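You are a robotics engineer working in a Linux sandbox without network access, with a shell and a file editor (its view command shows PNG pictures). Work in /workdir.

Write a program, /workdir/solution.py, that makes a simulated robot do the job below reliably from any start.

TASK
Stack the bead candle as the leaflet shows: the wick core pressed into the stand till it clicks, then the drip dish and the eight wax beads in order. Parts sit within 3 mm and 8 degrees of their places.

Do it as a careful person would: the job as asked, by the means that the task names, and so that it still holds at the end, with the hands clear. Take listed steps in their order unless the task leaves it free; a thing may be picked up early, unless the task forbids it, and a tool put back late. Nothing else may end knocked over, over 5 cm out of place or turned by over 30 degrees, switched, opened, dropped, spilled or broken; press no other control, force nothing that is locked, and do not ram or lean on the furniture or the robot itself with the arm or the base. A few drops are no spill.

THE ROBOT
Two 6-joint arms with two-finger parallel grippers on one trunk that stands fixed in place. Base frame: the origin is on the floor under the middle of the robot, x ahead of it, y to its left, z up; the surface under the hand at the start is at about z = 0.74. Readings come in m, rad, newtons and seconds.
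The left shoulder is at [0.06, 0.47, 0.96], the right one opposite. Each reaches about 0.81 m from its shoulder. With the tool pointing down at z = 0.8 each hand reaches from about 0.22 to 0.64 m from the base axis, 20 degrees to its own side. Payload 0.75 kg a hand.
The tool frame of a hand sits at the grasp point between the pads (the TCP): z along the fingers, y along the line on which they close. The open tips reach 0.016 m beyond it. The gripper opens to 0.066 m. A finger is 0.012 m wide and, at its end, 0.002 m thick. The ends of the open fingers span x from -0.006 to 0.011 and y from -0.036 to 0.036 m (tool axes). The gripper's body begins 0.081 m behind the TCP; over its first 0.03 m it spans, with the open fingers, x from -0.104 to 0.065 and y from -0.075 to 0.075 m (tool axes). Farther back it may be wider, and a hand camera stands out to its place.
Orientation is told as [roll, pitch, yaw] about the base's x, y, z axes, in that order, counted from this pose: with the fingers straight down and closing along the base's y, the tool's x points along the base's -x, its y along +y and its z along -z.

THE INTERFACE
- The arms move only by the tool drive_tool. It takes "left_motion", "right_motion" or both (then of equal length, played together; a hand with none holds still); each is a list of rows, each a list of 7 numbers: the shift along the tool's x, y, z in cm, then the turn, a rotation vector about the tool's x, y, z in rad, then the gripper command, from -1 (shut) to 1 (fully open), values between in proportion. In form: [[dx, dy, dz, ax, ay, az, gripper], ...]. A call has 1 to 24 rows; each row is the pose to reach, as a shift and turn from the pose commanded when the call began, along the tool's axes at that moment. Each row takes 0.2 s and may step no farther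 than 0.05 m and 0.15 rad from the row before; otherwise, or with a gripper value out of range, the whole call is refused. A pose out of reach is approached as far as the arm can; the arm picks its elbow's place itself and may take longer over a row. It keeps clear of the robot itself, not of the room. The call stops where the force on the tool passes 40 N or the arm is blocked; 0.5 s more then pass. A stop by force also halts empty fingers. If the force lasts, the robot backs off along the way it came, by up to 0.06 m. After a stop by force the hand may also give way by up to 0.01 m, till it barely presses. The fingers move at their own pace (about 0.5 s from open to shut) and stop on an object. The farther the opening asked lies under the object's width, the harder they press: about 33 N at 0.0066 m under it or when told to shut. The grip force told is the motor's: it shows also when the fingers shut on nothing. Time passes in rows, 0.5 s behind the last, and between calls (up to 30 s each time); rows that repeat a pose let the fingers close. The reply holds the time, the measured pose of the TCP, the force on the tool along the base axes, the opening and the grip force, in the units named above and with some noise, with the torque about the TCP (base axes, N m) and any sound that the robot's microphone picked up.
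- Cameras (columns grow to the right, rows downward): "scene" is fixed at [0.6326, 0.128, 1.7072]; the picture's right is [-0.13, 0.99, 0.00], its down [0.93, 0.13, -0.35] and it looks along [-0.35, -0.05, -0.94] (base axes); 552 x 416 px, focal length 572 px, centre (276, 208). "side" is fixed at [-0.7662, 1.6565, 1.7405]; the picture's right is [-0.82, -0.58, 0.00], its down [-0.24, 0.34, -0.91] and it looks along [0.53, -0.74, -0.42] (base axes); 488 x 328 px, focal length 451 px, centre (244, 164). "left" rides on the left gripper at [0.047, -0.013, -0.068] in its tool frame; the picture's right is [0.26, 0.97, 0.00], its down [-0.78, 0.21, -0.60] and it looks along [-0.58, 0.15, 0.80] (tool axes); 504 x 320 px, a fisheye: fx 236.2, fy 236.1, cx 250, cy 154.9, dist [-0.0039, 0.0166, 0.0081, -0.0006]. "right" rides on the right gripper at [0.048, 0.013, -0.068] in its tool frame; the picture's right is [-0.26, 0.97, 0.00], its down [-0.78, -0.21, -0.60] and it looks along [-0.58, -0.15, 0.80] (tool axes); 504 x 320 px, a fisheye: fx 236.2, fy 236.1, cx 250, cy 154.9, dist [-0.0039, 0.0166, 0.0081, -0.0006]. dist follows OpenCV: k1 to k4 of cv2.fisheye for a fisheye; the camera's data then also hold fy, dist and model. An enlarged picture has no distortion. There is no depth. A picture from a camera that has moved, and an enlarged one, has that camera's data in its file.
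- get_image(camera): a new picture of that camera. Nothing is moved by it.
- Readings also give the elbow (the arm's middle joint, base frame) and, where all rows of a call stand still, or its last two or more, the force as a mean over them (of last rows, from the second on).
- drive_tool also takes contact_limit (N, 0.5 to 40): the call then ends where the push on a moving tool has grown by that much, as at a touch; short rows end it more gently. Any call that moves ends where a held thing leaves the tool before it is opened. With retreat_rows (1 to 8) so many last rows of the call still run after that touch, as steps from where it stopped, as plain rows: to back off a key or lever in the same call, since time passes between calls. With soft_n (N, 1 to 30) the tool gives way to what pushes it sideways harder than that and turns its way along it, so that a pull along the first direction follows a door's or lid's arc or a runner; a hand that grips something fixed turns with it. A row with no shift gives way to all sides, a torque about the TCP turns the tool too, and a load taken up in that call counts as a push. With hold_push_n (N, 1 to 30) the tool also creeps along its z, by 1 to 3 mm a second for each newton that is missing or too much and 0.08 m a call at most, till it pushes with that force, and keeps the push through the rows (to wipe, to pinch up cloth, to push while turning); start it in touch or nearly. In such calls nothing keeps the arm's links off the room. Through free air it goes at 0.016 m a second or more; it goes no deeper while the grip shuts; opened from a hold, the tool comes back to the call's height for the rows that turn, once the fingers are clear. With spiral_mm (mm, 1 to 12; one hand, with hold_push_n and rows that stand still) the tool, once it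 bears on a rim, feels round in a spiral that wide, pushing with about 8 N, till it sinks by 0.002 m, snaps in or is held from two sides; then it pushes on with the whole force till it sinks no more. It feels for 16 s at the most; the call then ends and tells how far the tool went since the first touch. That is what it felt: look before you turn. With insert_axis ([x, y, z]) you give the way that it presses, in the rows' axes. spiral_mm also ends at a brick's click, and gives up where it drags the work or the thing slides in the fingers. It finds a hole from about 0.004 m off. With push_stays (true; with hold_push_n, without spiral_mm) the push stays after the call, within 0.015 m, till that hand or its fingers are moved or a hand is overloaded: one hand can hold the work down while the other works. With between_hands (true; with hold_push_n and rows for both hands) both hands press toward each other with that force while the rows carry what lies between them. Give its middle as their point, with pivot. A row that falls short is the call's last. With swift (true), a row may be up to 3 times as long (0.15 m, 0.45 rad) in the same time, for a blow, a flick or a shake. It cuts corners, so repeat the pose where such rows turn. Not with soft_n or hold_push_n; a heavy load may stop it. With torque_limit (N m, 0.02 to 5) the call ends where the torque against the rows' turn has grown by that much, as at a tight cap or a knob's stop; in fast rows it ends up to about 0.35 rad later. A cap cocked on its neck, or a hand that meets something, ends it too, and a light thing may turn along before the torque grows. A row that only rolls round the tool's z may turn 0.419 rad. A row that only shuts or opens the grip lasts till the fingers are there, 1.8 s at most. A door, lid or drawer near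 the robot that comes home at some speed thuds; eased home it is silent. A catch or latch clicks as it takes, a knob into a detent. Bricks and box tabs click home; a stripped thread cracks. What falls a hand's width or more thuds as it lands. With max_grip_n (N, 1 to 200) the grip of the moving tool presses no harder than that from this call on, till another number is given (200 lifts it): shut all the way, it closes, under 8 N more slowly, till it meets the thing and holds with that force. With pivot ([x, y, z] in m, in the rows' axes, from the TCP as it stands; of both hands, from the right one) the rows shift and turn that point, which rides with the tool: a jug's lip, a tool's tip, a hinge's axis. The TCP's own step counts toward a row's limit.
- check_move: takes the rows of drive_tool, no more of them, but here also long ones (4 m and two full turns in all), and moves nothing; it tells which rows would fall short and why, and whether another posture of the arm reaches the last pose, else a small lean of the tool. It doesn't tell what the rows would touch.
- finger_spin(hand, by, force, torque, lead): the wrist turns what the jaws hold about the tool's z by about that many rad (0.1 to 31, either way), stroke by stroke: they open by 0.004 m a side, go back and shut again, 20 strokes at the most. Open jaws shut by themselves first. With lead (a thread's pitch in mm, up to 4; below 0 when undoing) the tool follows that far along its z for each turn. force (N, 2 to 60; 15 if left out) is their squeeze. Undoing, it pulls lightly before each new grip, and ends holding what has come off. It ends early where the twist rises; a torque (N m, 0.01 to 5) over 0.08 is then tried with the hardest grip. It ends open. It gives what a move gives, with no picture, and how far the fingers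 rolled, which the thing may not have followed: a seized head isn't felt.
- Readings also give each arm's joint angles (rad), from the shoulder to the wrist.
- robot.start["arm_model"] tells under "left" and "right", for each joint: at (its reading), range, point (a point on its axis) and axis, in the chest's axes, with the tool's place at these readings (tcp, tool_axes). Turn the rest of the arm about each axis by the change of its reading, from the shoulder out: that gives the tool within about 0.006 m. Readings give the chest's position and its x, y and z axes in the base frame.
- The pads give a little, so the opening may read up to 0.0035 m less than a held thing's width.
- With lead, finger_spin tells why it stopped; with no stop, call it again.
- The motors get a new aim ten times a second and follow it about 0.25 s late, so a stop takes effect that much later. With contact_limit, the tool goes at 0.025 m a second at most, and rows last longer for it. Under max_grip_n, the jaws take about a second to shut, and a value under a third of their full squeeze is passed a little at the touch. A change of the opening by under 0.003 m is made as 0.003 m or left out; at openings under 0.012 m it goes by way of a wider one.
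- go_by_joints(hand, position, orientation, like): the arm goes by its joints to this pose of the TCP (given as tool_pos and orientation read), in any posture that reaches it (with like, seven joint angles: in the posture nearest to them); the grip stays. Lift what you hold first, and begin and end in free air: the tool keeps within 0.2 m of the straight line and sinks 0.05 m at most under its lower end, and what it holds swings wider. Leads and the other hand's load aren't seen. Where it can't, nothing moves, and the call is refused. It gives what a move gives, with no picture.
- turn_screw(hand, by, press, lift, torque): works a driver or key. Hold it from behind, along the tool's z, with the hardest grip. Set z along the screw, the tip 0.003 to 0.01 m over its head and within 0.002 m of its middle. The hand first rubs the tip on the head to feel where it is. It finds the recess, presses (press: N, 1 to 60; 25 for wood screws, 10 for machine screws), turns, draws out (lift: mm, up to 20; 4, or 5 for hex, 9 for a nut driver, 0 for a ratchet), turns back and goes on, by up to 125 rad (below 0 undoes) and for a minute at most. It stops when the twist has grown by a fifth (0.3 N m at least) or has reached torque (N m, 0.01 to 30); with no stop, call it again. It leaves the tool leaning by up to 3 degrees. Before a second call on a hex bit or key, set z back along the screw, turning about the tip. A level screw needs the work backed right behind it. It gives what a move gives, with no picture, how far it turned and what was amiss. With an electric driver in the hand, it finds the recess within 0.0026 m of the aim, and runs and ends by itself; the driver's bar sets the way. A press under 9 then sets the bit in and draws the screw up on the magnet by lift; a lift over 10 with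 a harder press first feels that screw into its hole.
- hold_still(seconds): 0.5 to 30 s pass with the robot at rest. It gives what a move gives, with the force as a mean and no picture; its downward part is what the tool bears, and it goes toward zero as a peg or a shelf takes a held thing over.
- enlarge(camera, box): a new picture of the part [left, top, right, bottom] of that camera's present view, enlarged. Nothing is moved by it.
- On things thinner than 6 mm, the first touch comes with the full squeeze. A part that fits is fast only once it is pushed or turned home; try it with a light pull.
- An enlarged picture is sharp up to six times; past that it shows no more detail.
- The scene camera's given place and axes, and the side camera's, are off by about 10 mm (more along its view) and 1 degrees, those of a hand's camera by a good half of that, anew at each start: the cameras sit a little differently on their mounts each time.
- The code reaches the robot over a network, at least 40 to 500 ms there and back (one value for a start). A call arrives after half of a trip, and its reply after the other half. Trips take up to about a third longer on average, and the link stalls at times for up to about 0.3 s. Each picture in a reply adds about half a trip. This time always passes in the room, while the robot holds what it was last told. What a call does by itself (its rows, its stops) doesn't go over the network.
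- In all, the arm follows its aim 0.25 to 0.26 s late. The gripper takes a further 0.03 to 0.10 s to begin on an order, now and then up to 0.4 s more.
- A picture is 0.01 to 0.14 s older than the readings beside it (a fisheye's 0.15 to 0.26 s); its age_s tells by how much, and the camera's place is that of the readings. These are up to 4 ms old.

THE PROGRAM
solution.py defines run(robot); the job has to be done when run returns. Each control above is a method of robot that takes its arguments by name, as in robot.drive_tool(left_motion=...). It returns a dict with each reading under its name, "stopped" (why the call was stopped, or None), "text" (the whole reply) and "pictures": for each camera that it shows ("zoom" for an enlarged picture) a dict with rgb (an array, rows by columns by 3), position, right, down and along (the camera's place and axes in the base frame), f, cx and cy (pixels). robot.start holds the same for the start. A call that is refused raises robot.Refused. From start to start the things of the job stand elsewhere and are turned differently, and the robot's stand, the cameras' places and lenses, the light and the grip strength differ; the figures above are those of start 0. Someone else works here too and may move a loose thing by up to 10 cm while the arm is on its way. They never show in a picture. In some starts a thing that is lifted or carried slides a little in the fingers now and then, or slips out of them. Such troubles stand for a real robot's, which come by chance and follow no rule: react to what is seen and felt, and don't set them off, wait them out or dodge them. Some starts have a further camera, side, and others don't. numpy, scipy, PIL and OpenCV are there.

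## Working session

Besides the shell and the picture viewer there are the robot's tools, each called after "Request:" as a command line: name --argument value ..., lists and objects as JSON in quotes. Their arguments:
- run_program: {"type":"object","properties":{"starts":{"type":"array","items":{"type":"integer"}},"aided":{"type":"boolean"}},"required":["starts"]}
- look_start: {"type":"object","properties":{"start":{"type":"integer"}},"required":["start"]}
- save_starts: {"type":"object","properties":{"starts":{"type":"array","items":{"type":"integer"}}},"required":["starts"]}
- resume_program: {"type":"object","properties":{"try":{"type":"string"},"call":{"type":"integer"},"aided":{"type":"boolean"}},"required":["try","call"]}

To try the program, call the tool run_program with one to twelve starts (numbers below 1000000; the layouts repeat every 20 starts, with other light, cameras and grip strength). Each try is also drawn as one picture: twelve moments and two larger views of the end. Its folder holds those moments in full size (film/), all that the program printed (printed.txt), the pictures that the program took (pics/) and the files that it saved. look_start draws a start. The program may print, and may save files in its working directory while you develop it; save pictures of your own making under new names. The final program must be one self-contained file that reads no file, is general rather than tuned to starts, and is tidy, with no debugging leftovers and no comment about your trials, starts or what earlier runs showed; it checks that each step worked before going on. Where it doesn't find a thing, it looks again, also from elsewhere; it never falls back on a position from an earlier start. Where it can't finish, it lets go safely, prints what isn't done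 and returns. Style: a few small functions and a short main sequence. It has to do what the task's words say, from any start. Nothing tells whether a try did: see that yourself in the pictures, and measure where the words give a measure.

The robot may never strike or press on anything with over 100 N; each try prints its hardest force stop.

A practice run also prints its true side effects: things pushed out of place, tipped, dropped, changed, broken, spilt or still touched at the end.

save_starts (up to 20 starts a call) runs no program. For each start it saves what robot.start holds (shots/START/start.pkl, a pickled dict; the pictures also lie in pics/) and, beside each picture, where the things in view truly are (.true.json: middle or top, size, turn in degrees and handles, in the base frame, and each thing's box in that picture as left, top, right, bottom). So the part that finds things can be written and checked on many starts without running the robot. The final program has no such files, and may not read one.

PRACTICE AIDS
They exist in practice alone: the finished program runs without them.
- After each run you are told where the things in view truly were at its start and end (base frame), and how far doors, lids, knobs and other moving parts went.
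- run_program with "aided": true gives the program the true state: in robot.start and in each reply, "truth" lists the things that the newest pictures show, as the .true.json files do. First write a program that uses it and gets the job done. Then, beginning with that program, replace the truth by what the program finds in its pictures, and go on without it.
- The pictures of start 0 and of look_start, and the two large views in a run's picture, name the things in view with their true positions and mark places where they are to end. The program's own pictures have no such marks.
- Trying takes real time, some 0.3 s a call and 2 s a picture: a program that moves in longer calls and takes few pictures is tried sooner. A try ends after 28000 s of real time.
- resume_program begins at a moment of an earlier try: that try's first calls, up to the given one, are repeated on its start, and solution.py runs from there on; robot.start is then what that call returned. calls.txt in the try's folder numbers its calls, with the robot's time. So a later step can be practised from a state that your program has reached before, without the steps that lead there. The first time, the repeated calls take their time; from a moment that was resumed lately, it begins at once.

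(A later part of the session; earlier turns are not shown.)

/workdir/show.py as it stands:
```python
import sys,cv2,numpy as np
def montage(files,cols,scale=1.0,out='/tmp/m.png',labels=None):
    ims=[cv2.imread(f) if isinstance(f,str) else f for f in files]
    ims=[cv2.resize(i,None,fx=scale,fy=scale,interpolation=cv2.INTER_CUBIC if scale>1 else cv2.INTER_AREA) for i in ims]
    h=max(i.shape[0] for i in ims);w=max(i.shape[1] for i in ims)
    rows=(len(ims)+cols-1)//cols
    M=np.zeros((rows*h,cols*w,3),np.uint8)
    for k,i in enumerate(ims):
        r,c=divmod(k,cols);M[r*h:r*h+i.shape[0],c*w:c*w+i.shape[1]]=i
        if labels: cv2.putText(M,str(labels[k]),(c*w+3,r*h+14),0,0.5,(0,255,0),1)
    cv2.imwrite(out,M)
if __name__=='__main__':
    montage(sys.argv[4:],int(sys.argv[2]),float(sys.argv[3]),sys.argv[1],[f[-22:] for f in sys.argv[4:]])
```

```bash
cd /workdir && ls -la . src dev runs && cat src/a_geom.py
```

```text
.:
total 60
drwxr-xr-x  8 agent agent  4096 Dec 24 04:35 .
drwxr-xr-x 22 root  root   4096 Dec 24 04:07 ..
drwxr-xr-x  2 agent agent  4096 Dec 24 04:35 dev
drwxr-xr-x  2 agent agent  4096 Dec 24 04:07 pics
drwxr-xr-x 11 agent agent  4096 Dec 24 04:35 runs
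drwxr-xr-x 22 agent agent  4096 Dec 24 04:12 shots
-rw-r--r--  1 agent agent   758 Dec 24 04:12 show.py
-rw-r--r--  1 agent agent 22341 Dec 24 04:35 solution.py
drwxr-xr-x  2 agent agent  4096 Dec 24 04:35 src
drwxr-xr-x  3 agent agent  4096 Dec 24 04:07 start0

dev:
total 84
drwxr-xr-x 2 agent agent 4096 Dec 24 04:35 .
drwxr-xr-x 8 agent agent 4096 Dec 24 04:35 ..
-rw-r--r-- 1 agent agent 1780 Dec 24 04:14 an0.py
-rw-r--r-- 1 agent agent 2056 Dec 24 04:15 base0.py
-rw-r--r-- 1 agent agent 1654 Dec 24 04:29 cal.py
-rw-r--r-- 1 agent agent 1914 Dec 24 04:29 calf.py
-rw-r--r-- 1 agent agent 2942 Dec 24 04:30 calf2.py
-rw-r--r-- 1 agent agent 1912 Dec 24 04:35 dbg.py
-rw-r--r-- 1 agent agent 1347 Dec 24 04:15 e1.py
-rw-r--r-- 1 agent agent 2315 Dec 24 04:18 e2.py
-rw-r--r-- 1 agent agent 2843 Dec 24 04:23 e3.py
-rw-r--r-- 1 agent agent 1072 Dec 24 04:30 e4.py
-rw-r--r-- 1 agent agent 2347 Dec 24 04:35 e5.py
-rw-r--r-- 1 agent agent  575 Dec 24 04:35 see.py
-rw-r--r-- 1 agent agent 1340 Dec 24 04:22 shapes.py
-rw-r--r-- 1 agent agent 1208 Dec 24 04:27 t1.py
-rw-r--r-- 1 agent agent 1264 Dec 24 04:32 t2.py
-rw-r--r-- 1 agent agent 2379 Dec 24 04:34 t3.py
-rw-r--r-- 1 agent agent 8652 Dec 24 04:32 vis.py

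runs:
total 44
drwxr-xr-x 11 agent agent 4096 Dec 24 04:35 .
drwxr-xr-x  8 agent agent 4096 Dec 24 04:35 ..
drwxr-xr-x  4 agent agent 4096 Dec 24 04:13 002_start0
drwxr-xr-x  4 agent agent 4096 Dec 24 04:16 003_start12
drwxr-xr-x  4 agent agent 4096 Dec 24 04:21 004_start13
drwxr-xr-x  4 agent agent 4096 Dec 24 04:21 004_start3
drwxr-xr-x  4 agent agent 4096 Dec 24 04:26 005_start19
drwxr-xr-x  4 agent agent 4096 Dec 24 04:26 005_start31
drwxr-xr-x  4 agent agent 4096 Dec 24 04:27 005_start38
drwxr-xr-x  4 agent agent 4096 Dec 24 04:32 006_start0
drwxr-xr-x  4 agent agent 4096 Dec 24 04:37 007_start0

src:
total 32
drwxr-xr-x 2 agent agent 4096 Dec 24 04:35 .
drwxr-xr-x 8 agent agent 4096 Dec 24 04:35 ..
-rw-r--r-- 1 agent agent 6932 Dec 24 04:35 a_geom.py
-rw-r--r-- 1 agent agent 6776 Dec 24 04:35 b_fit.py
-rw-r--r-- 1 agent agent 4374 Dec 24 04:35 c_hand.py
"""Stack the bead candle: press the wick core into the stand, then thread the dish and the eight beads.

The scene camera tells roughly where things lie. Each grasp and each insertion is then steered by the
hand's own camera, by fitting the known outline of a part to an enlarged picture.
"""
from collections import namedtuple

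import cv2
import numpy as np
from scipy import ndimage
from scipy.spatial import cKDTree
from scipy.spatial.transform import Rotation

MM = 0.001
DEG = np.pi / 180
UP = np.array([0.0, 0.0, 1.0])
TABLE = 0.74
ORDER = ["dish", "fluted", "flat", "round", "six-sided", "drum", "flower", "cone", "small"]


class Trouble(Exception):
    """A step did not work."""


# ---------------------------------------------------------------- geometry

def unit(vector):
    return vector / (np.linalg.norm(vector, axis=-1, keepdims=True) + 1e-12)


def turn(vector):
    return Rotation.from_rotvec(vector).as_matrix()


def turn_vector(matrix):
    return Rotation.from_matrix(matrix).as_rotvec()


def angle_between(a, b):
    return np.arccos(np.clip(unit(a) @ unit(b), -1, 1))


def swing(a, b):
    """The smallest turn that takes direction a to direction b."""
    return turn(unit(np.cross(a, b)) * angle_between(a, b))


def attitude(heading, lean):
    """Tool axes with the fingers leaning from straight down toward a compass heading."""
    return turn(heading * UP) @ turn([0, -lean, 0]) @ np.diag([-1.0, 1.0, -1.0])


class Pose(namedtuple("Pose", "place axes")):
    @property
    def axis(self):
        return self.axes[:, 2]

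    def carry(self, points):
        return self.place + points @ self.axes.T

    def shifted(self, shift):
        return Pose(self.place + shift, self.axes)

    def along(self, distance):
        return self.shifted(self.axis * distance)

    def inverse(self):
        return Pose(-self.place @ self.axes, self.axes.T)

    def __matmul__(self, other):
        return Pose(self.carry(other.place), self.axes @ other.axes)


# ---------------------------------------------------------------- shapes

class Shape:
    """A turned part: a closed (radius, height) profile in mm, with lobes or flats round it.

    Its origin is the middle of its foot. Only edges at heights within span are looked for.
    """

    def __init__(self, profile, lobes=0, depth=0.0, span=(0, 200)):
        corners = np.array(profile, float) * MM
        self.radius, self.height = corners.max(0)
        self.lobes, self.depth = lobes, depth
        solid = cv2.fillPoly(np.zeros((1000, 300), np.uint8), [np.int32(np.round(corners * 5000))], 1)
        self.solid = cv2.erode(solid, np.ones((3, 3)), borderValue=0)
        rings = np.vstack([np.linspace(a, b, int(np.linalg.norm(b - a) / (2.5 * MM)) + 2)[:-1]
                           for a, b in zip(corners, np.roll(corners, -1, 0))])
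        angle = np.linspace(0, 2 * np.pi, 97)[:-1]
        radius = rings[:, :1] * self.waist(angle)
        self.mesh = np.dstack([radius * np.cos(angle), radius * np.sin(angle), rings[:, 1:] + 0 * angle])
        self.steps = [np.roll(self.mesh, -1, axis) - self.mesh for axis in (0, 1)]
        self.normals = unit(np.cross(self.steps[1] + np.roll(self.steps[1], -1, 0), self.steps[0]))
        self.sharp = (self.normals * np.roll(self.normals, 1, 0)).sum(2) < 0.86
        self.wanted = abs(self.mesh[..., 2] / MM - np.mean(span)) <= np.ptp(span) / 2 + 0.01
        self.points = self.mesh[:, ::8][self.wanted[:, ::8]]

    def waist(self, angle):
        if self.lobes == 6:
            return np.cos(np.pi / 6) / np.cos(angle % (np.pi / 3) - np.pi / 6)
        return 1 - self.depth * (1 - np.cos(self.lobes * angle)) / 2

    def edges(self, eye):
        """Middles and spans of the creases and outlines that are seen from eye."""
        facing = (self.normals * (eye - self.mesh)).sum(2) > 0
        below, beside = np.roll(facing, 1, 0), np.roll(facing, 1, 1)
        chosen = [self.wanted & (facing != beside), self.wanted & ((facing != below) | (self.sharp & facing))]
        spans = np.vstack([step[mask] for step, mask in zip(self.steps, chosen)])
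        points = np.vstack([self.mesh[mask] for mask in chosen]) + spans / 2
        seen = ~self.hides(points, eye)
        return points[seen], spans[seen]

    def hides(self, points, eye):
        way = points[:, None] + unit(eye - points)[:, None] * np.geomspace(MM, 0.1, 40)[:, None]
        x, y, z = way.transpose(2, 0, 1) * 5000
        radius = np.hypot(x, y) / self.waist(np.arctan2(y, x))
        return self.solid[np.clip(z + 0.5, 0, 999).astype(int), np.clip(radius + 0.5, 1, 299).astype(int)].any(1)


class Fingers:
    """The ends of the two fingers, as wedges; the origin is midway between their tips."""
    lobes = 0

    def __init__(self, opening):
        rims = ((0, 4.95, (0.1, 2.1), 0), (-3.3, 16.2, (4.1, 19.7), -40))
        wedge = np.array([(x + half * s, y, z) for x, half, ys, z in rims for y in ys for s in (-1, 1)]) * MM
        self.wedges = [(wedge + [0, opening / 2, 0]) * [1, side, 1] for side in (-1, 1)]
        self.points = np.vstack(self.wedges)

    def edges(self, eye):
        lines = []
        for wedge in self.wedges:
            rays = wedge - eye
            hull = cv2.convexHull(np.float32(rays[:, :2] / rays[:, 2:]), returnPoints=False).ravel()
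            lines += [np.linspace(wedge[i], wedge[j], 31) for i, j in zip(hull, np.roll(hull, 1)) if min(i, j) < 4]
        spans = np.diff(lines, axis=1)
        return (np.array(lines)[:, 1:] - spans / 2).reshape(-1, 3), spans.reshape(-1, 3)


def bead(outside, lobes=0, depth=0.0):
    height = outside[-1][1]
    return Shape([(5.5, 2), (7.5, 0), *outside, (7.5, height), (5.5, height - 2)], lobes, depth)


def bevelled(radius, height, bevel):
    return [(radius - bevel, 0), (radius, bevel), (radius, height - bevel), (radius - bevel, height)]


TAPER = [(5, 136), (2, 144), (1, 144), (1, 152), (0, 152)]
CORE_PROFILE = [(0, 0), (4, 0), (5, 1), *TAPER]
CORE_FOOT = Shape(CORE_PROFILE, span=(0, 30))
CORE_TIP = Shape(CORE_PROFILE, span=(110, 152))
CORE_IN_HOLDER = Shape([(0, 0), (12, 0), (12, 22), (9, 22), (6.5, 19.5), (6.5, 5), (5, 5), *TAPER], span=(0, 70))
SHAPES = {
    "stand": Shape([(0, 0), (55, 0), (55, 8.1), (16.8, 12), (12, 34), (7.5, 34), (5.2, 31.5), (5.2, 12), (0, 12)]),
    "core": CORE_IN_HOLDER,
    "dish": Shape([(6, 0), (28.6, 0), (29, 11), (27.3, 11), (27.5, 2.7), (6, 2.7)]),
    "fluted": bead(bevelled(25.5, 16, 2), 16, 0.034),
    "flat": bead(bevelled(23, 10, 1.2)),
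    "round": bead([(10, 0), (14.2, 1.4), (16, 2.8), (18.5, 5.5), (19.6, 8.2), (20, 11),
                   (19.6, 13.8), (18.4, 16.5), (15.9, 19.2), (14, 20.6), (10, 22)]),
    "six-sided": bead(bevelled(26, 14, 1.5), 6),
    "drum": bead(bevelled(17, 14, 2.5)),
    "flower": bead(bevelled(22, 10, 1), 8, 0.077),
    "cone": bead([(19.2, 0), (20, 1), (20, 7.2), (17, 12.9), (12.5, 18)]),
    "small": bead(bevelled(14, 12, 2)),
}
```

```bash
cd /workdir && cat src/b_fit.py src/c_hand.py
```

```text
# ---------------------------------------------------------------- fitting shapes to pictures

class View:
    """An undistorted picture and the pose of the camera that took it."""

    def __init__(self, picture, camera):
        self.rgb, self.camera = picture["rgb"], camera
        self.f, self.centre = picture["f"], np.array([picture["cx"], picture["cy"]]) - 0.5
        self.size = np.array(self.rgb.shape[1::-1])
        log = np.log(self.rgb.astype(np.float32) + 12)
        self.tones = cv2.GaussianBlur(2 * log - 1.4 * log.mean(2, keepdims=True), (0, 0), 1.2)

    def pixels(self, points):
        local = (points - self.camera.place) @ self.camera.axes
        return self.centre + self.f * local[..., :2] / np.maximum(local[..., 2:], MM)

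    def outline(self, shape, pose):
        """Points on the shape's edges, with their pixels, normals and lengths in the picture."""
        points, spans = shape.edges(pose.inverse().carry(self.camera.place))
        along = self.pixels(pose.carry(points + spans / 2)) - self.pixels(pose.carry(points - spans / 2))
        points = pose.carry(points)
        return points, self.pixels(points), unit(along)[:, ::-1] * [1, -1], np.linalg.norm(along, axis=1)


def sample(image, pixels):
    return cv2.remap(image, pixels.astype(np.float32), None, cv2.INTER_LINEAR, borderMode=cv2.BORDER_REPLICATE)


def slide(view, shape, poses, slack, shrink=3):
    """Each pose slid across the picture, by up to slack, to where its edges match; best first."""
    small = cv2.resize(view.tones, None, fx=1 / shrink, fy=1 / shrink, interpolation=cv2.INTER_AREA)
    slope = (cv2.Scharr(small, -1, 1, 0) + 1j * cv2.Scharr(small, -1, 0, 1)) / 32
    field = (slope ** 2).sum(2) / ((abs(slope) ** 2).sum(2) + 0.03 ** 2)
    field = cv2.GaussianBlur(np.dstack([field.real, field.imag]).astype(np.float32), (0, 0), 0.8)
    found = []
    for pose in poses:
        points, pixels, normals, lengths = view.outline(shape, pose)
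        metres = shrink * ((points.mean(0) - view.camera.place) @ view.camera.axis) / view.f
        reach = int(slack / metres) + 1
        cells = np.round((pixels + 0.5) / shrink - 0.5).astype(int)
        near = ((cells > -reach) & (cells < view.size / shrink + reach)).all(1)
        if not near.any():
            continue
        low = cells[near].min(0)
        size = cells[near].max(0) - low + 1
        votes = (lengths * (normals @ [1, 1j]) ** 2)[near] / lengths[near].sum()
        stencil = np.zeros((size[1], size[0], 2), np.float32)
        np.add.at(stencil, tuple((cells[near] - low).T[::-1]), np.c_[votes.real, votes.imag])
        window = cv2.warpAffine(field, np.c_[np.eye(2), reach - low], (size + 2 * reach).tolist())
        _, score, _, spot = cv2.minMaxLoc(cv2.matchTemplate(window, stencil, cv2.TM_CCORR))
        found.append((score, pose.shifted(view.camera.axes[:, :2] @ (np.array(spot) - reach) * metres)))
    return [pose for _, pose in sorted(found, key=lambda entry: -entry[0])]


def edge_gaps(image, pixels, normals, width):
    """How far along each normal the likeliest edge lies, and how clear it is (0 to 1)."""
    offsets = np.arange(-int(2 * width) - 2, int(2 * width) + 3)
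    spots = pixels[:, None] + offsets[:, None] * normals[:, None]
    aside = 2 * normals[:, None, ::-1] * [1, -1]
    strips = [sample(image, spots + k * aside) for k in (-1, 0, 1)]
    across = np.linalg.norm(np.gradient(sum(strips) / 3, axis=1), axis=2)
    along = np.linalg.norm(strips[2] - strips[0], axis=2)[:, 1:-1] / 4
    before, here, after = across[:, :-2], across[:, 1:-1], across[:, 2:]
    gaps = offsets[1:-1] + np.clip(0.5 * (after - before) / np.maximum(2 * here - before - after, 1e-9), -1, 1)
    clear = (here >= before) * (here > after) * here / (here + 3 * along + 0.012) * np.exp(-0.5 * (gaps / width) ** 2)
    best = np.arange(len(pixels)), clear.argmax(1)
    return gaps[best], clear[best]


def refine(view, shape, pose, stiffness):
    """Pull the shape's edges onto the picture's; stiffness resists turning. Gives the match (0 to 1) and the pose."""
    first = pose.axes
    prior = np.repeat([1e5, stiffness], 3)
    for width in (6, 5, 4, 3, 2.5, 2, 1.5, 1.5, 1.5):
        points, pixels, normals, lengths = view.outline(shape, pose)
        lengths = lengths * ((pixels > 3) & (pixels < view.size - 4)).all(1)
        gaps, clear = edge_gaps(view.tones, pixels, normals, width)
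        middle = points.mean(0)
        moves = [*np.eye(3), *(np.cross(axis, points - middle) for axis in np.eye(3))]
        rates = np.array([((view.pixels(points + 1e-5 * move) - pixels) * normals).sum(1) * 1e5 for move in moves])
        weighted = rates * lengths * clear
        pull = prior * np.r_[0, 0, 0, turn_vector(first @ pose.axes.T)]
        step = np.linalg.solve(weighted @ rates.T + np.diag(prior), weighted @ gaps + pull)
        pose = Pose(middle + step[:3], turn(step[3:])) @ pose.shifted(-middle)
    return (clear @ lengths) / (lengths.sum() + 20), pose


def fit(view, shape, guesses, slack, stiffness=100.0):
    """The match and pose of the shape in the view, within about slack of one of the guesses."""
    ray = guesses[0].carry(shape.points.mean(0)) - view.camera.place
    steps = int(min(slack, 0.025) / np.linalg.norm(ray) / 0.03 + 0.3)
    spins = np.arange(0, 360 / shape.lobes, 11.5) * DEG if shape.lobes else [0]
    poses = [Pose(guess.place + ray * 0.03 * step, guess.axes @ turn(spin * UP))
             for guess in guesses for step in range(-steps, steps + 1) for spin in spins]
    fits = [refine(view, shape, pose, stiffness) for pose in slide(view, shape, poses, slack)[:5]]
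    return max(fits, key=lambda entry: entry[0], default=(0.0, guesses[0]))


def enlarge(robot, name, camera, points, slack):
    """An enlarged view of the points, with slack round them; None if they are out of the camera's view."""
    lens = robot.start["pictures"][name]
    local = camera.inverse().carry(points)
    if "dist" in lens:
        flat = unit(local[:, :2]) * np.arccos(unit(local)[:, 2:])
    else:
        flat = local[:, :2] / local[:, 2:]
    pixels = flat * lens["f"] + [lens["cx"], lens["cy"]]
    size = np.array(lens["rgb"].shape[1::-1])
    middle = (pixels.min(0) + pixels.max(0)) / 2
    half = np.maximum(np.ptp(pixels, axis=0) / 2 + lens["f"] * slack / np.linalg.norm(local.mean(0)) + 3, 34)
    low, high = np.clip(middle - half, 0, size), np.clip(middle + half, 0, size)
    if (high - low).min() < 20:
        return None
    return View(robot.enlarge(camera=name, box=[int(v) for v in (*low, *high)])["pictures"]["zoom"], camera)


def camera_pose(picture):
    axes = np.array([picture["right"], picture["down"], picture["along"]], float).T
    return Pose(np.array(picture["position"], float), turn(turn_vector(axes)))


# ---------------------------------------------------------------- a hand

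WIDE = 0.066
TIPS = np.array([0.006, 0.0, 0.016])


class Hand:
    """One arm. Its pose is that of the point between the fingertips, with the tool's axes."""

    def __init__(self, robot, side):
        self.robot, self.side = robot, side
        self.shoulder = np.add(robot.start["arm_model"][side]["point"][1], robot.start["chest position"])
        self.opening = WIDE
        self.skew = np.eye(3)  # the true tool axes, in the axes that are read
        self.reply = robot.start
        self.mount = self.pose.inverse() @ camera_pose(robot.start["pictures"][side])

    def reading(self, name):
        return np.array(self.reply[f"{self.side}_{name}"], float)

    @property
    def pose(self):
        axes = Rotation.from_euler("xyz", self.reading("orientation")).as_matrix() @ attitude(0, 0)
        return Pose(self.reading("tool_pos") + axes @ TIPS, axes @ self.skew)

    def bearing(self, place):
        return np.arctan2(*(place - self.shoulder)[1::-1])

    def drive(self, goal, pace=0.03, **options):
        """Shift the command by what lies between the present pose and the goal."""
        now, then = (pose @ Pose(-TIPS @ self.skew, self.skew.T) for pose in (self.pose, goal))
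        step = now.inverse() @ then
        twist = turn_vector(step.axes)
        count = int(max(np.linalg.norm(step.place) / pace, np.linalg.norm(twist) / 0.12)) + 1
        grip = 2 * self.opening / WIDE - 1
        rows = [[*(100 * step.place * k / count), *(twist * k / count), grip] for k in range(1, min(count, 24) + 1)]
        self.reply = self.robot.drive_tool(**{f"{self.side}_motion": np.array(rows).tolist()}, **options)
        if count > 24 and not self.reply["stopped"]:
            self.drive(goal, pace, **options)

    def move(self, goal, within=4 * MM):
        """Go straight to the goal through free air."""
        for _ in range(4):
            self.drive(goal)
            if self.reply["stopped"]:
                raise Trouble(f"the {self.side} arm was stopped: {self.reply['stopped']}")
            if np.linalg.norm(goal.place - self.pose.place) < within:
                break

    def glide(self, goal, stride=6 * MM, within=0.8 * MM):
        """Go up or down the vertical through the goal in short strides, steering against the joints' friction."""
        for _ in range(int(abs(goal.place[2] - self.pose.place[2]) / stride) + 10):
            gap = goal.place - self.pose.place
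            aside = np.linalg.norm(gap[:2])
            if aside < within and abs(gap[2]) < 1.2 * within:
                return True
            rise = np.clip(gap[2] * (0.7 if gap[2] < 0 else 1.5), -stride, stride)
            self.drive(goal.shifted((rise - gap[2]) * UP), pace=4 * MM)
        return abs(goal.place[2] - self.pose.place[2]) < 3 * MM

    def grip(self, opening, force=200):
        self.opening = min(opening, WIDE)
        self.drive(self.pose, max_grip_n=force)
        return float(self.reading("gripper_width"))

    def look(self, shape, guesses, slack, stiffness=100.0):
        """The match and pose of a shape in a new picture of this hand's camera."""
        self.drive(self.pose)
        points = np.vstack([guess.carry(shape.points) for guess in guesses])
        view = enlarge(self.robot, self.side, self.pose @ self.mount, points, slack)
        return fit(view, shape, guesses, slack, stiffness) if view else (0.0, guesses[0])

    def find_fingers(self):
        """Learn how the camera sits on the hand, from where it sees the open fingers."""
        height, width = self.robot.start["pictures"][self.side]["rgb"].shape[:2]
        box = [int(0.22 * width), height // 8, int(0.78 * width), height]
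        view = View(self.robot.enlarge(camera=self.side, box=box)["pictures"]["zoom"], self.mount)
        fingers = Fingers(float(self.reading("gripper_width")))
        match, pose = fit(view, fingers, [Pose(np.zeros(3), np.eye(3))], 0.02, 1e4)
        if match > 0.5:
            self.mount = pose.inverse() @ self.mount
        return match > 0.5

    def level_by(self, pose):
        """Correct the hand's attitude by a thing seen to stand at pose, which in truth is level; gives its pose."""
        seen = self.pose.inverse() @ pose
        self.skew = self.skew @ swing(seen.axis, UP @ self.pose.axes)
        return self.pose @ seen
```

```bash
cd /workdir && cat dev/e5.py dev/dbg.py dev/see.py dev/t3.py; head -c 9000 runs/007_start0/printed.txt
```

```text
def run(robot):
    L=Hand(robot,'left');H=Hand(robot,'right')
    p=np.array([.25,.62,1.02]);L.move(Pose(p,attitude(L.bearing(p),.2)))
    C=Pose(np.array([*_T['core']['centre'][:2],.749]),np.eye(3));S=Pose(np.array([*_T['stand']['centre'][:2],.74]),np.eye(3))
    A=attitude(H.bearing(C.place),47*DEG)
    H.move(Pose(C.place+UP*.038,A).along(-.2))
    H.move(Pose(C.place+UP*.038,A).along(-.09));print(H.find_fingers())
    m,C=H.look(CORE_IN_HOLDER,[C],.025,1e4);C=H.level_by(C);A=H.pose.axes
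    H.move(Pose(C.place+UP*.038,A).along(-.025))
    m,C=H.look(CORE_IN_HOLDER,[C],.01,1e4)
    H.move(Pose(C.place+UP*.042,A).along(.005));H.glide(Pose(C.place+UP*.04,A).along(.005))
    m,C=H.look(CORE_IN_HOLDER,[C],.006,1e4);H.glide(Pose(C.place+UP*.04,A).along(.005))
    print('w',H.grip(0,30),H.reading('grip_force'));held=H.pose.inverse()@C;print('held',held.place*1000,held.axis*57)
    H.glide(H.pose.shifted(UP*.05),within=.002)
    m,c=H.look(CORE_FOOT,[H.pose@held],.008,1e4);tr('core','board')
    held=H.pose.inverse()@c;print('held',held.place*1000,held.axis*57,H.reading('gripper_width'))
    A=attitude(H.bearing(S.place),47*DEG)
    def over(h):
        B=swing(A@held.axis,UP)@A
        return Pose(S.place+UP*(.034+h)-B@held.place,B)
    ahead=unit(A[:,2]*[1,1,0])
    H.move(over(.03).shifted(-ahead*.09))
    m,S=H.look(SHAPES['stand'],[S],.06);S=H.level_by(S);tr('stand')
    H.move(over(.025).shifted(-ahead*.05))
    m,S=H.look(SHAPES['stand'],[S],.06);tr('stand')
    H.move(over(.012))
    for i in range(2):
        H.glide(over(.005))
        m,c=H.look(CORE_FOOT,[H.pose@held],.005,1e4);held=H.pose.inverse()@c;print('held',held.place*1000,held.axis*57)
        m,S=H.look(SHAPES['stand'],[S],.004,1e6);tr('stand','core')
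    for h in (0,-.004,-.008,-.012,-.016,-.02,-.024,-.028):
        g=over(h);H.drive(g,pace=.002);print(h,(H.pose.place-g.place)*1000,H.reading('contact_force'))
    robot.get_image(camera='right');tr('stand','core')
    for i in range(12):
        g=over(0);H.drive(Pose(np.r_[g.place[:2],H.pose.place[2]-.01],g.axes),pace=.003);print((H.pose.place-g.place)*1000,turn_vector(H.pose.axes@g.axes.T)/DEG,H.reading('contact_force'))
        if i%3==2:robot.get_image(camera='right');tr('stand','core')
        if 'click' in H.reply['text']:break
    robot.get_image(camera='right');tr('stand','core')


# ---- development logging
import pickle as _pk, time as _tm, traceback as _tb
np.set_printoptions(precision=1, suppress=True, linewidth=200)
_LOG = []; _T = {}; _N = [0]
_fit = fit
def _name(shape):
    for k, v in list(SHAPES.items()) + list(globals().items()):
        if v is shape: return k
    return type(shape).__name__
def fit(view, shape, guesses, slack, stiffness=100.0):
    m, p = _fit(view, shape, guesses, slack, stiffness)
    c = shape.points.mean(0)
    print('  #%d c%d fit %s %.2f at' % (len(_LOG), _N[0], _name(shape), m), p.place * 1000, 'd', (p.carry(c) - guesses[0].carry(c)) * 1000, 'ax', p.axis[:2] / DEG)
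    _LOG.append(dict(name=_name(shape), jpg=cv2.imencode('.jpg', view.rgb, [1, 97])[1], f=view.f, c=view.centre + .5, cam=tuple(view.camera), guesses=[tuple(g) for g in guesses],
                     slack=slack, stiff=stiffness, m=m, pose=tuple(p), px=view.outline(shape, p)[1], truth=dict(_T), call=_N[0]))
    return m, p
def tr(*names):
    for n in names:
        if n in _T: print('     TRUE', n, np.array(_T[n]['centre']) * 1000, 'tilt', _T[n]['tilt'])
class _Spy:
    def __init__(s, r): s._r = r; s.start = r.start; s.Refused = r.Refused; s._see(r.start)
    def _see(s, r):
        for t in r.get('truth', []):
            k = t['name'].split()[0]; _T[{'iron': 'stand', 'drip': 'dish', 'wick': 'core', 'core': 'board'}.get(k, k)] = t
    def __getattr__(s, n):
        def call(**kw):
            _N[0] += 1
            r = getattr(s._r, n)(**kw); s._see(r)
            ex = [l for l in r['text'].split('\n') if not l.startswith(('left_', 'right_', 'chest', 'clock')) and 'joints allow' not in l]
            if ex and n not in ('enlarge', 'get_image'): print('   c%d' % _N[0], n, ex)
            return r
        return call
_run = run
def run(robot):
    try: _run(_Spy(robot))
    except Exception: print(_tb.format_exc())
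    _pk.dump(_LOG, open('log.pkl', 'wb'))
import sys,pickle,cv2,numpy as np;sys.path[:0]=['.']
from show import montage
L=pickle.load(open(sys.argv[1]+'/log.pkl','rb'));ims=[];lab=[]
sel=sys.argv[3:]
for i,e in enumerate(L):
    if sel and str(i) not in sel and e['name'] not in sel:continue
    im=cv2.imdecode(e['jpg'],1)[:,:,::-1].copy()
    for u in e['px']:
        if np.abs(u).max()<5000: cv2.circle(im,tuple(int(x) for x in np.round(u*8)),9,(0,255,0),-1,cv2.LINE_AA,3)
    ims.append(im);lab.append('%d %s %.2f'%(i,e['name'],e['m']))
sc=float(sys.argv[2]);montage(ims,min(len(ims),int(3.1/sc)),sc,labels=lab)
import sys,pickle,json;sys.path[:0]=['dev','.']
from vis import *
from scipy import ndimage
from show import montage
np.set_printoptions(precision=2,suppress=True,linewidth=200)
COL={
'stand':((-.12,-.21,-.65),(-.12,-.22,-1.1)),
'core':((0,0,-.05),(-.07,-.11,.2)),
'dish':((.02,.8,-.45),(-.05,.35,.25),(-.2,-.28,.42)),
'fluted':((-.45,-.25,.15),(-1,-.28,-.3)),
'flat':((.22,.1,.05),(.45,.8,-.4)),
'round':((-.09,-.08,.1),(-.16,-.15,.35)),
'six-sided':((.05,-.55,.15),(.22,-.85,-.3)),
'drum':((.05,-.15,-.15),(.3,0,-.8)),
'flower':((-.25,-.5,0),(-.6,-.9,-.5)),
'cone':((.2,-.42,.2),(.55,-.55,-.1)),
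'small':((-.12,.25,.25),(0,.9,-.2))}
RAD={k:s.radius for k,s in SHAPES.items()};RAD['core']=.012
CELL=.002
GRID=np.dstack(np.meshgrid(np.arange(.14,.68,CELL),np.arange(-.46,.66,CELL),[.76],indexing='ij'))
def plan(v):
    log=np.log(cv2.remap(v.rgb,np.float32(v.pixels(GRID)),None,cv2.INTER_LINEAR)+8.)
    c=log@np.array([[1,-1,0],[0,1,-1],[1/3,1/3,1/3]]).T
    m=(c>[.08,.15,4.4]).all(2)
    return c-np.median(c[m],0)
def like(c,tints):
    W=np.array([1,1,.35]);t=np.vstack([np.linspace(a,b,9) for a,b in zip(tints,tints[1:])])
    return np.exp(-np.min([(((c-x)*W)**2).sum(2) for x in t],0)/.12**2)
def cands(c,k):
    l=like(c,COL[k]);r=np.hypot(*np.mgrid[-45:46,-45:46])*CELL
    a=(r<RAD[k])&(r>.005);b=(r>RAD[k])&(r<RAD[k]+.012)
    s=cv2.filter2D(l,-1,a/a.sum()-b/b.sum())
    tb=like(c,((-.02,-.04,.1),(.1,.12,-.25)))
    s=s*(.3+cv2.filter2D(tb,-1,b/b.sum()))
    pk=(s==ndimage.maximum_filter(s,15))&(s>.1);o=np.argsort(-s[pk])[:6]
    return GRID[pk][o],s[pk][o],tb
if __name__=='__main__':
  ims=[]
  for s in range(20):
    st=pickle.load(open(f'shots/{s}/start.pkl','rb'));v=View(st['pictures']['scene']);c=plan(v);o=''
    T={}
    for t in json.load(open(f'shots/{s}/pics/000_scene.true.json'))['things']:
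        T[{'iron':'stand','drip':'dish','wick':'core','core':'b'}.get(t['name'].split()[0],t['name'].split()[0])]=t
    for k in COL:
        if k not in T:o+='%-5s ----        '%k[:5];continue
        P,S,tb=cands(c,k);d=np.linalg.norm(P[:,:2]-T[k]['centre'][:2],axis=1);i=np.argmin(d) if len(d) else 0
        o+='%-5s %s %.2f/%.2f '%(k[:5],i if d[i]<.03 else 'X',S[i],max(list(np.delete(S,i))+[0]))
    print('%2d'%s,o);ims.append(np.uint8(np.dstack([tb,like(c,((.09,.1,-.15),(.11,.14,-.3))),like(c,((-.02,-.04,.1),(0,0,0)))])*255))
  montage(ims,4,.7)
  #0 c6 fit Fingers 0.86 at [-0.3  4.8  5.2] d [-0.4  4.6  5.3] ax [0.4 0.4]
True
  #1 c8 fit core 0.51 at [ 460.6 -217.   746.4] d [ 5.3 -8.1 -2.6] ax [-2.6 -0.3]
  #2 c11 fit core 0.53 at [ 457.7 -217.7  746.1] d [ 2.  -0.2  2.5] ax [0.1 0.1]
  #3 c22 fit core 0.55 at [ 457.7 -217.5  747.5] d [0.  0.2 1.4] ax [0.3 0.1]
w 0.0084 32.8
held [29.7  0.5 24.1] [-40.6   1.  -40. ]
  #4 c45 fit CORE_FOOT 0.58 at [ 458.1 -218.   797.7] d [ 0.5 -0.1  0.6] ax [ 0.6 -1. ]
     TRUE core [ 456. -211.  876.] tilt 1
     TRUE board [ 411. -132.  755.] tilt 0
held [29.3  0.1 24.1] [-40.1  -0.1 -40.5] 0.0084
  #5 c49 fit stand 0.50 at [404.9  79.  741. ] d [ 4.1 -9.8  1. ] ax [1.2 1.3]
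     TRUE stand [401.  89. 757.] tilt 0
   c51 drive_tool ['right hand out of reach, approached as far as the arm can: row 1 (row 1: joint 4, 6 at its end (1 is at the shoulder); short by 0.021 m and 0.052 rad)']
   c53 drive_tool ['right hand out of reach, approached as far as the arm can: row 1 (row 1: joint 4, 6 at its end (1 is at the shoulder); short by 0.023 m and 0.07 rad)']
  #6 c55 fit stand 0.54 at [406.8  79.8 742.9] d [-0.1 -1.3 -0.6] ax [0.2 0.3]
     TRUE stand [401.  89. 757.] tilt 0
   c56 drive_tool ['right hand out of reach, approached as far as the arm can: row 3 (row 3: joint 4, 6 at its end (1 is at the shoulder); short by 0.024 m and 0.035 rad)']
   c57 drive_tool ['right hand out of reach, approached as far as the arm can: row 1 (row 1: joint 4, 6 at its end (1 is at the shoulder); short by 0.007 m and 0.052 rad)']
   c58 drive_tool ['right hand out of reach, approached as far as the arm can: row 1 (row 1: joint 4, 6 at its end (1 is at the shoulder); short by 0.009 m and 0.035 rad)']
   c59 drive_tool ['right hand out of reach, approached as far as the arm can: row 1 (row 1: joint 4, 6 at its end (1 is at the shoulder); short by 0.004 m and 0.035 rad)']
   c62 drive_tool ['right hand out of reach, approached as far as the arm can: row 1 (row 1: joint 4, 6 at its end (1 is at the shoulder); short by 0.003 m and 0.017 rad)']
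   c65 drive_tool ['right hand out of reach, approached as far as the arm can: row 1 (row 1: joint 4, 6 at its end (1 is at the shoulder); short by 0.003 m and 0.017 rad)']
   c66 drive_tool ['right hand out of reach, approached as far as the arm can: row 1 (row 1: joint 4, 6 at its end (1 is at the shoulder); short by 0.003 m and 0.017 rad)']
   c67 drive_tool ['right hand out of reach, approached as far as the arm can: row 2 (row 2: joint 4, 6 at its end (1 is at the shoulder); short by 0.003 m and 0.017 rad)']
   c69 drive_tool ['right hand out of reach, approached as far as the arm can: row 1 (row 1: joint 4, 6 at its end (1 is at the shoulder); short by 0.005 m and 0.035 rad)']
  #7 c71 fit CORE_FOOT 0.58 at [404.2  80.9 783.1] d [0.5 0.3 0.4] ax [-0.3 -1.3]
held [29.  -0.1 24.5] [-39.1  -0.1 -41.4]
  #8 c73 fit stand 0.54 at [401.4  79.7 741.7] d [-5.3 -0.1 -1.2] ax [1.  0.6]
     TRUE stand [401.  89. 757.] tilt 0
     TRUE core [402.  89. 864.] tilt 1
   c77 drive_tool ['right hand out of reach, approached as far as the arm can: row 1 (row 1: joint 4, 6 at its end (1 is at the shoulder); short by 0.005 m and 0.035 rad)']
   c81 drive_tool ['right hand out of reach, approached as far as the arm can: row 1 (row 1: joint 4, 6 at its end (1 is at the shoulder); short by 0.004 m and 0.017 rad)']
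   c83 drive_tool ['right hand out of reach, approached as far as the arm can: row 1 (row 1: joint 4, 6 at its end (1 is at the shoulder); short by 0.005 m and 0.035 rad)']
  #9 c85 fit CORE_FOOT 0.57 at [399.2  81.3 783.3] d [ 0.1 -0.  -0.2] ax [-0.6 -0.9]
held [28.9 -0.2 24.9] [-38.4   0.2 -42.1]
  #10 c87 fit stand 0.57 at [401.1  79.8 741.5] d [-0.2  0.2 -0.2] ax [1.2 0.7]
     TRUE stand [401.  89. 757.] tilt 0
     TRUE core [397.  91. 863.] tilt 2
0 [-2.6  0.4  1.8] [-2.3 -4.1 -0.1]
   c89 drive_tool ['right hand out of reach, approached as far as the arm can: row 1 (row 1: joint 4, 6 at its end (1 is at the shoulder); short by 0.004 m and 0.017 rad)']
-0.004 [-2.5  0.5  5.9] [-1.3 -3.8  1. ]
-0.008 [-1.8  2.2  2.5] [-2.2 -3.9  1.8]
   c91 drive_tool ['right hand out of reach, approached as far as the arm can: row 2 (row 2: joint 4, 6 at its end (1 is at the shoulder); short by 0.003 m and 0.017 rad)']
-0.012 [-1.7  2.3  6.5] [-2.4 -2.7  3.7]
-0.016 [2.1 1.7 4.2] [1.9 2.4 2.2]
   c93 drive_tool ['right hand out of reach, approached as far as the arm can: row 3 (row 3: joint 4, 6 at its end (1 is at the shoulder); short by 0.003 m and 0.017 rad)']
-0.02 [2.2 1.9 6.7] [1.4 3.  3.3]
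-0.024 [1.4 0.8 2.9] [3.1 2.2 2.7]
-0.028 [1.4 1.  5.5] [0.2 0.4 8.3]
     TRUE stand [401.  89. 757.] tilt 0
     TRUE core [400.  90. 833.] tilt 1
   c97 drive_tool ['right hand out of reach, approached as far as the arm can: row 2 (row 2: joint 4, 6 at its end (1 is at the shoulder); short by 0.003 m and 0.017 rad)']
[  1.5   1.2 -22.6] [ 0.4 -0.5 -1.1] [-1.  -2.2  9.4]
   c98 drive_tool ['heard: snap']
[  2.    1.5 -23.8] [ 0.7 -0.5 -0.8] [ -5.1 -10.2  19.8]
   c99 drive_tool ['right hand out of reach, approached as far as the arm can: row 1 (row 1: joint 4, 6 at its end (1 is at the shoulder); short by 0.003 m and 0.017 rad)']
[  2.    1.5 -23.7] [ 0.8 -0.5 -0.8] [ -3.9 -10.4  19.9]
     TRUE stand [401.  89. 757.] tilt 0
     TRUE core [400.  90. 832.] tilt 1
[  2.1   1.8 -23.8] [ 0.8 -0.6 -0.7] [ -7.1 -16.5  23.9]
   c102 drive_tool ['right hand out of reach, approached as far as the arm can: row 4 (row 4: joint 4, 6 at its end (1 is at the shoulder); short by 0.004 m and 0.017 rad)']
[  2.2   1.9 -23.8] [ 0.8 -0.6 -0.8] [ -8.4 -17.3  29. ]
[  2.6   2.  -24.1] [ 0.8 -0.7 -0.6] [ -9.5 -21.1  31.6]
     TRUE stand [401.  90. 757.] tilt 0
     TRUE core [401.  91. 832.] tilt 1
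[  3.2   3.  -27.2] [ 1.1 -0.8 -0.5] [ -3.4 -11.7  29.2]
[  3.4   3.4 -31.6] [ 0.8 -0.7 -0.7] [ 0.2 -4.7 28.4]
[  3.1   3.1 -33.9] [ 0.8 -0.7 -0.7] [ 5.1 -0.1 28.8]
     TRUE stand [401.  90. 757.] tilt 0
     TRUE core [400.  90. 832.] tilt 1
   c109 drive_tool ['right hand out of reach, approached as far as the arm can: row 2 (row 2: joint 4, 6 at its end (1 is at the shoulder); short by 0.003 m and 0.017 rad)']
[  3.2   3.  -34.6] [ 0.9 -0.7 -0.7] [ 4.2  0.2 29. ]
[  3.3   2.5 -37.1] [ 0.9 -0.8 -0.6] [ 6.5  0.7 31.7]
   c111 drive_tool ['stops so far: 1, the hardest at 40 N', 'stopped in row 4 (right hand): the force on the tool passed its limit at 40 N (the readings are from after the stop); the commanded pose is now the measured one']
[  3.5   2.1 -37.2] [ 1.1 -0.6 -1. ] [-1.9 -4.3  3.1]
     TRUE stand [401.  90. 757.] tilt 0
     TRUE core [401.  90. 832.] tilt 0
     TRUE stand [401.  90. 757.] tilt 0
     TRUE core [401.  90. 832.] tilt 0
```

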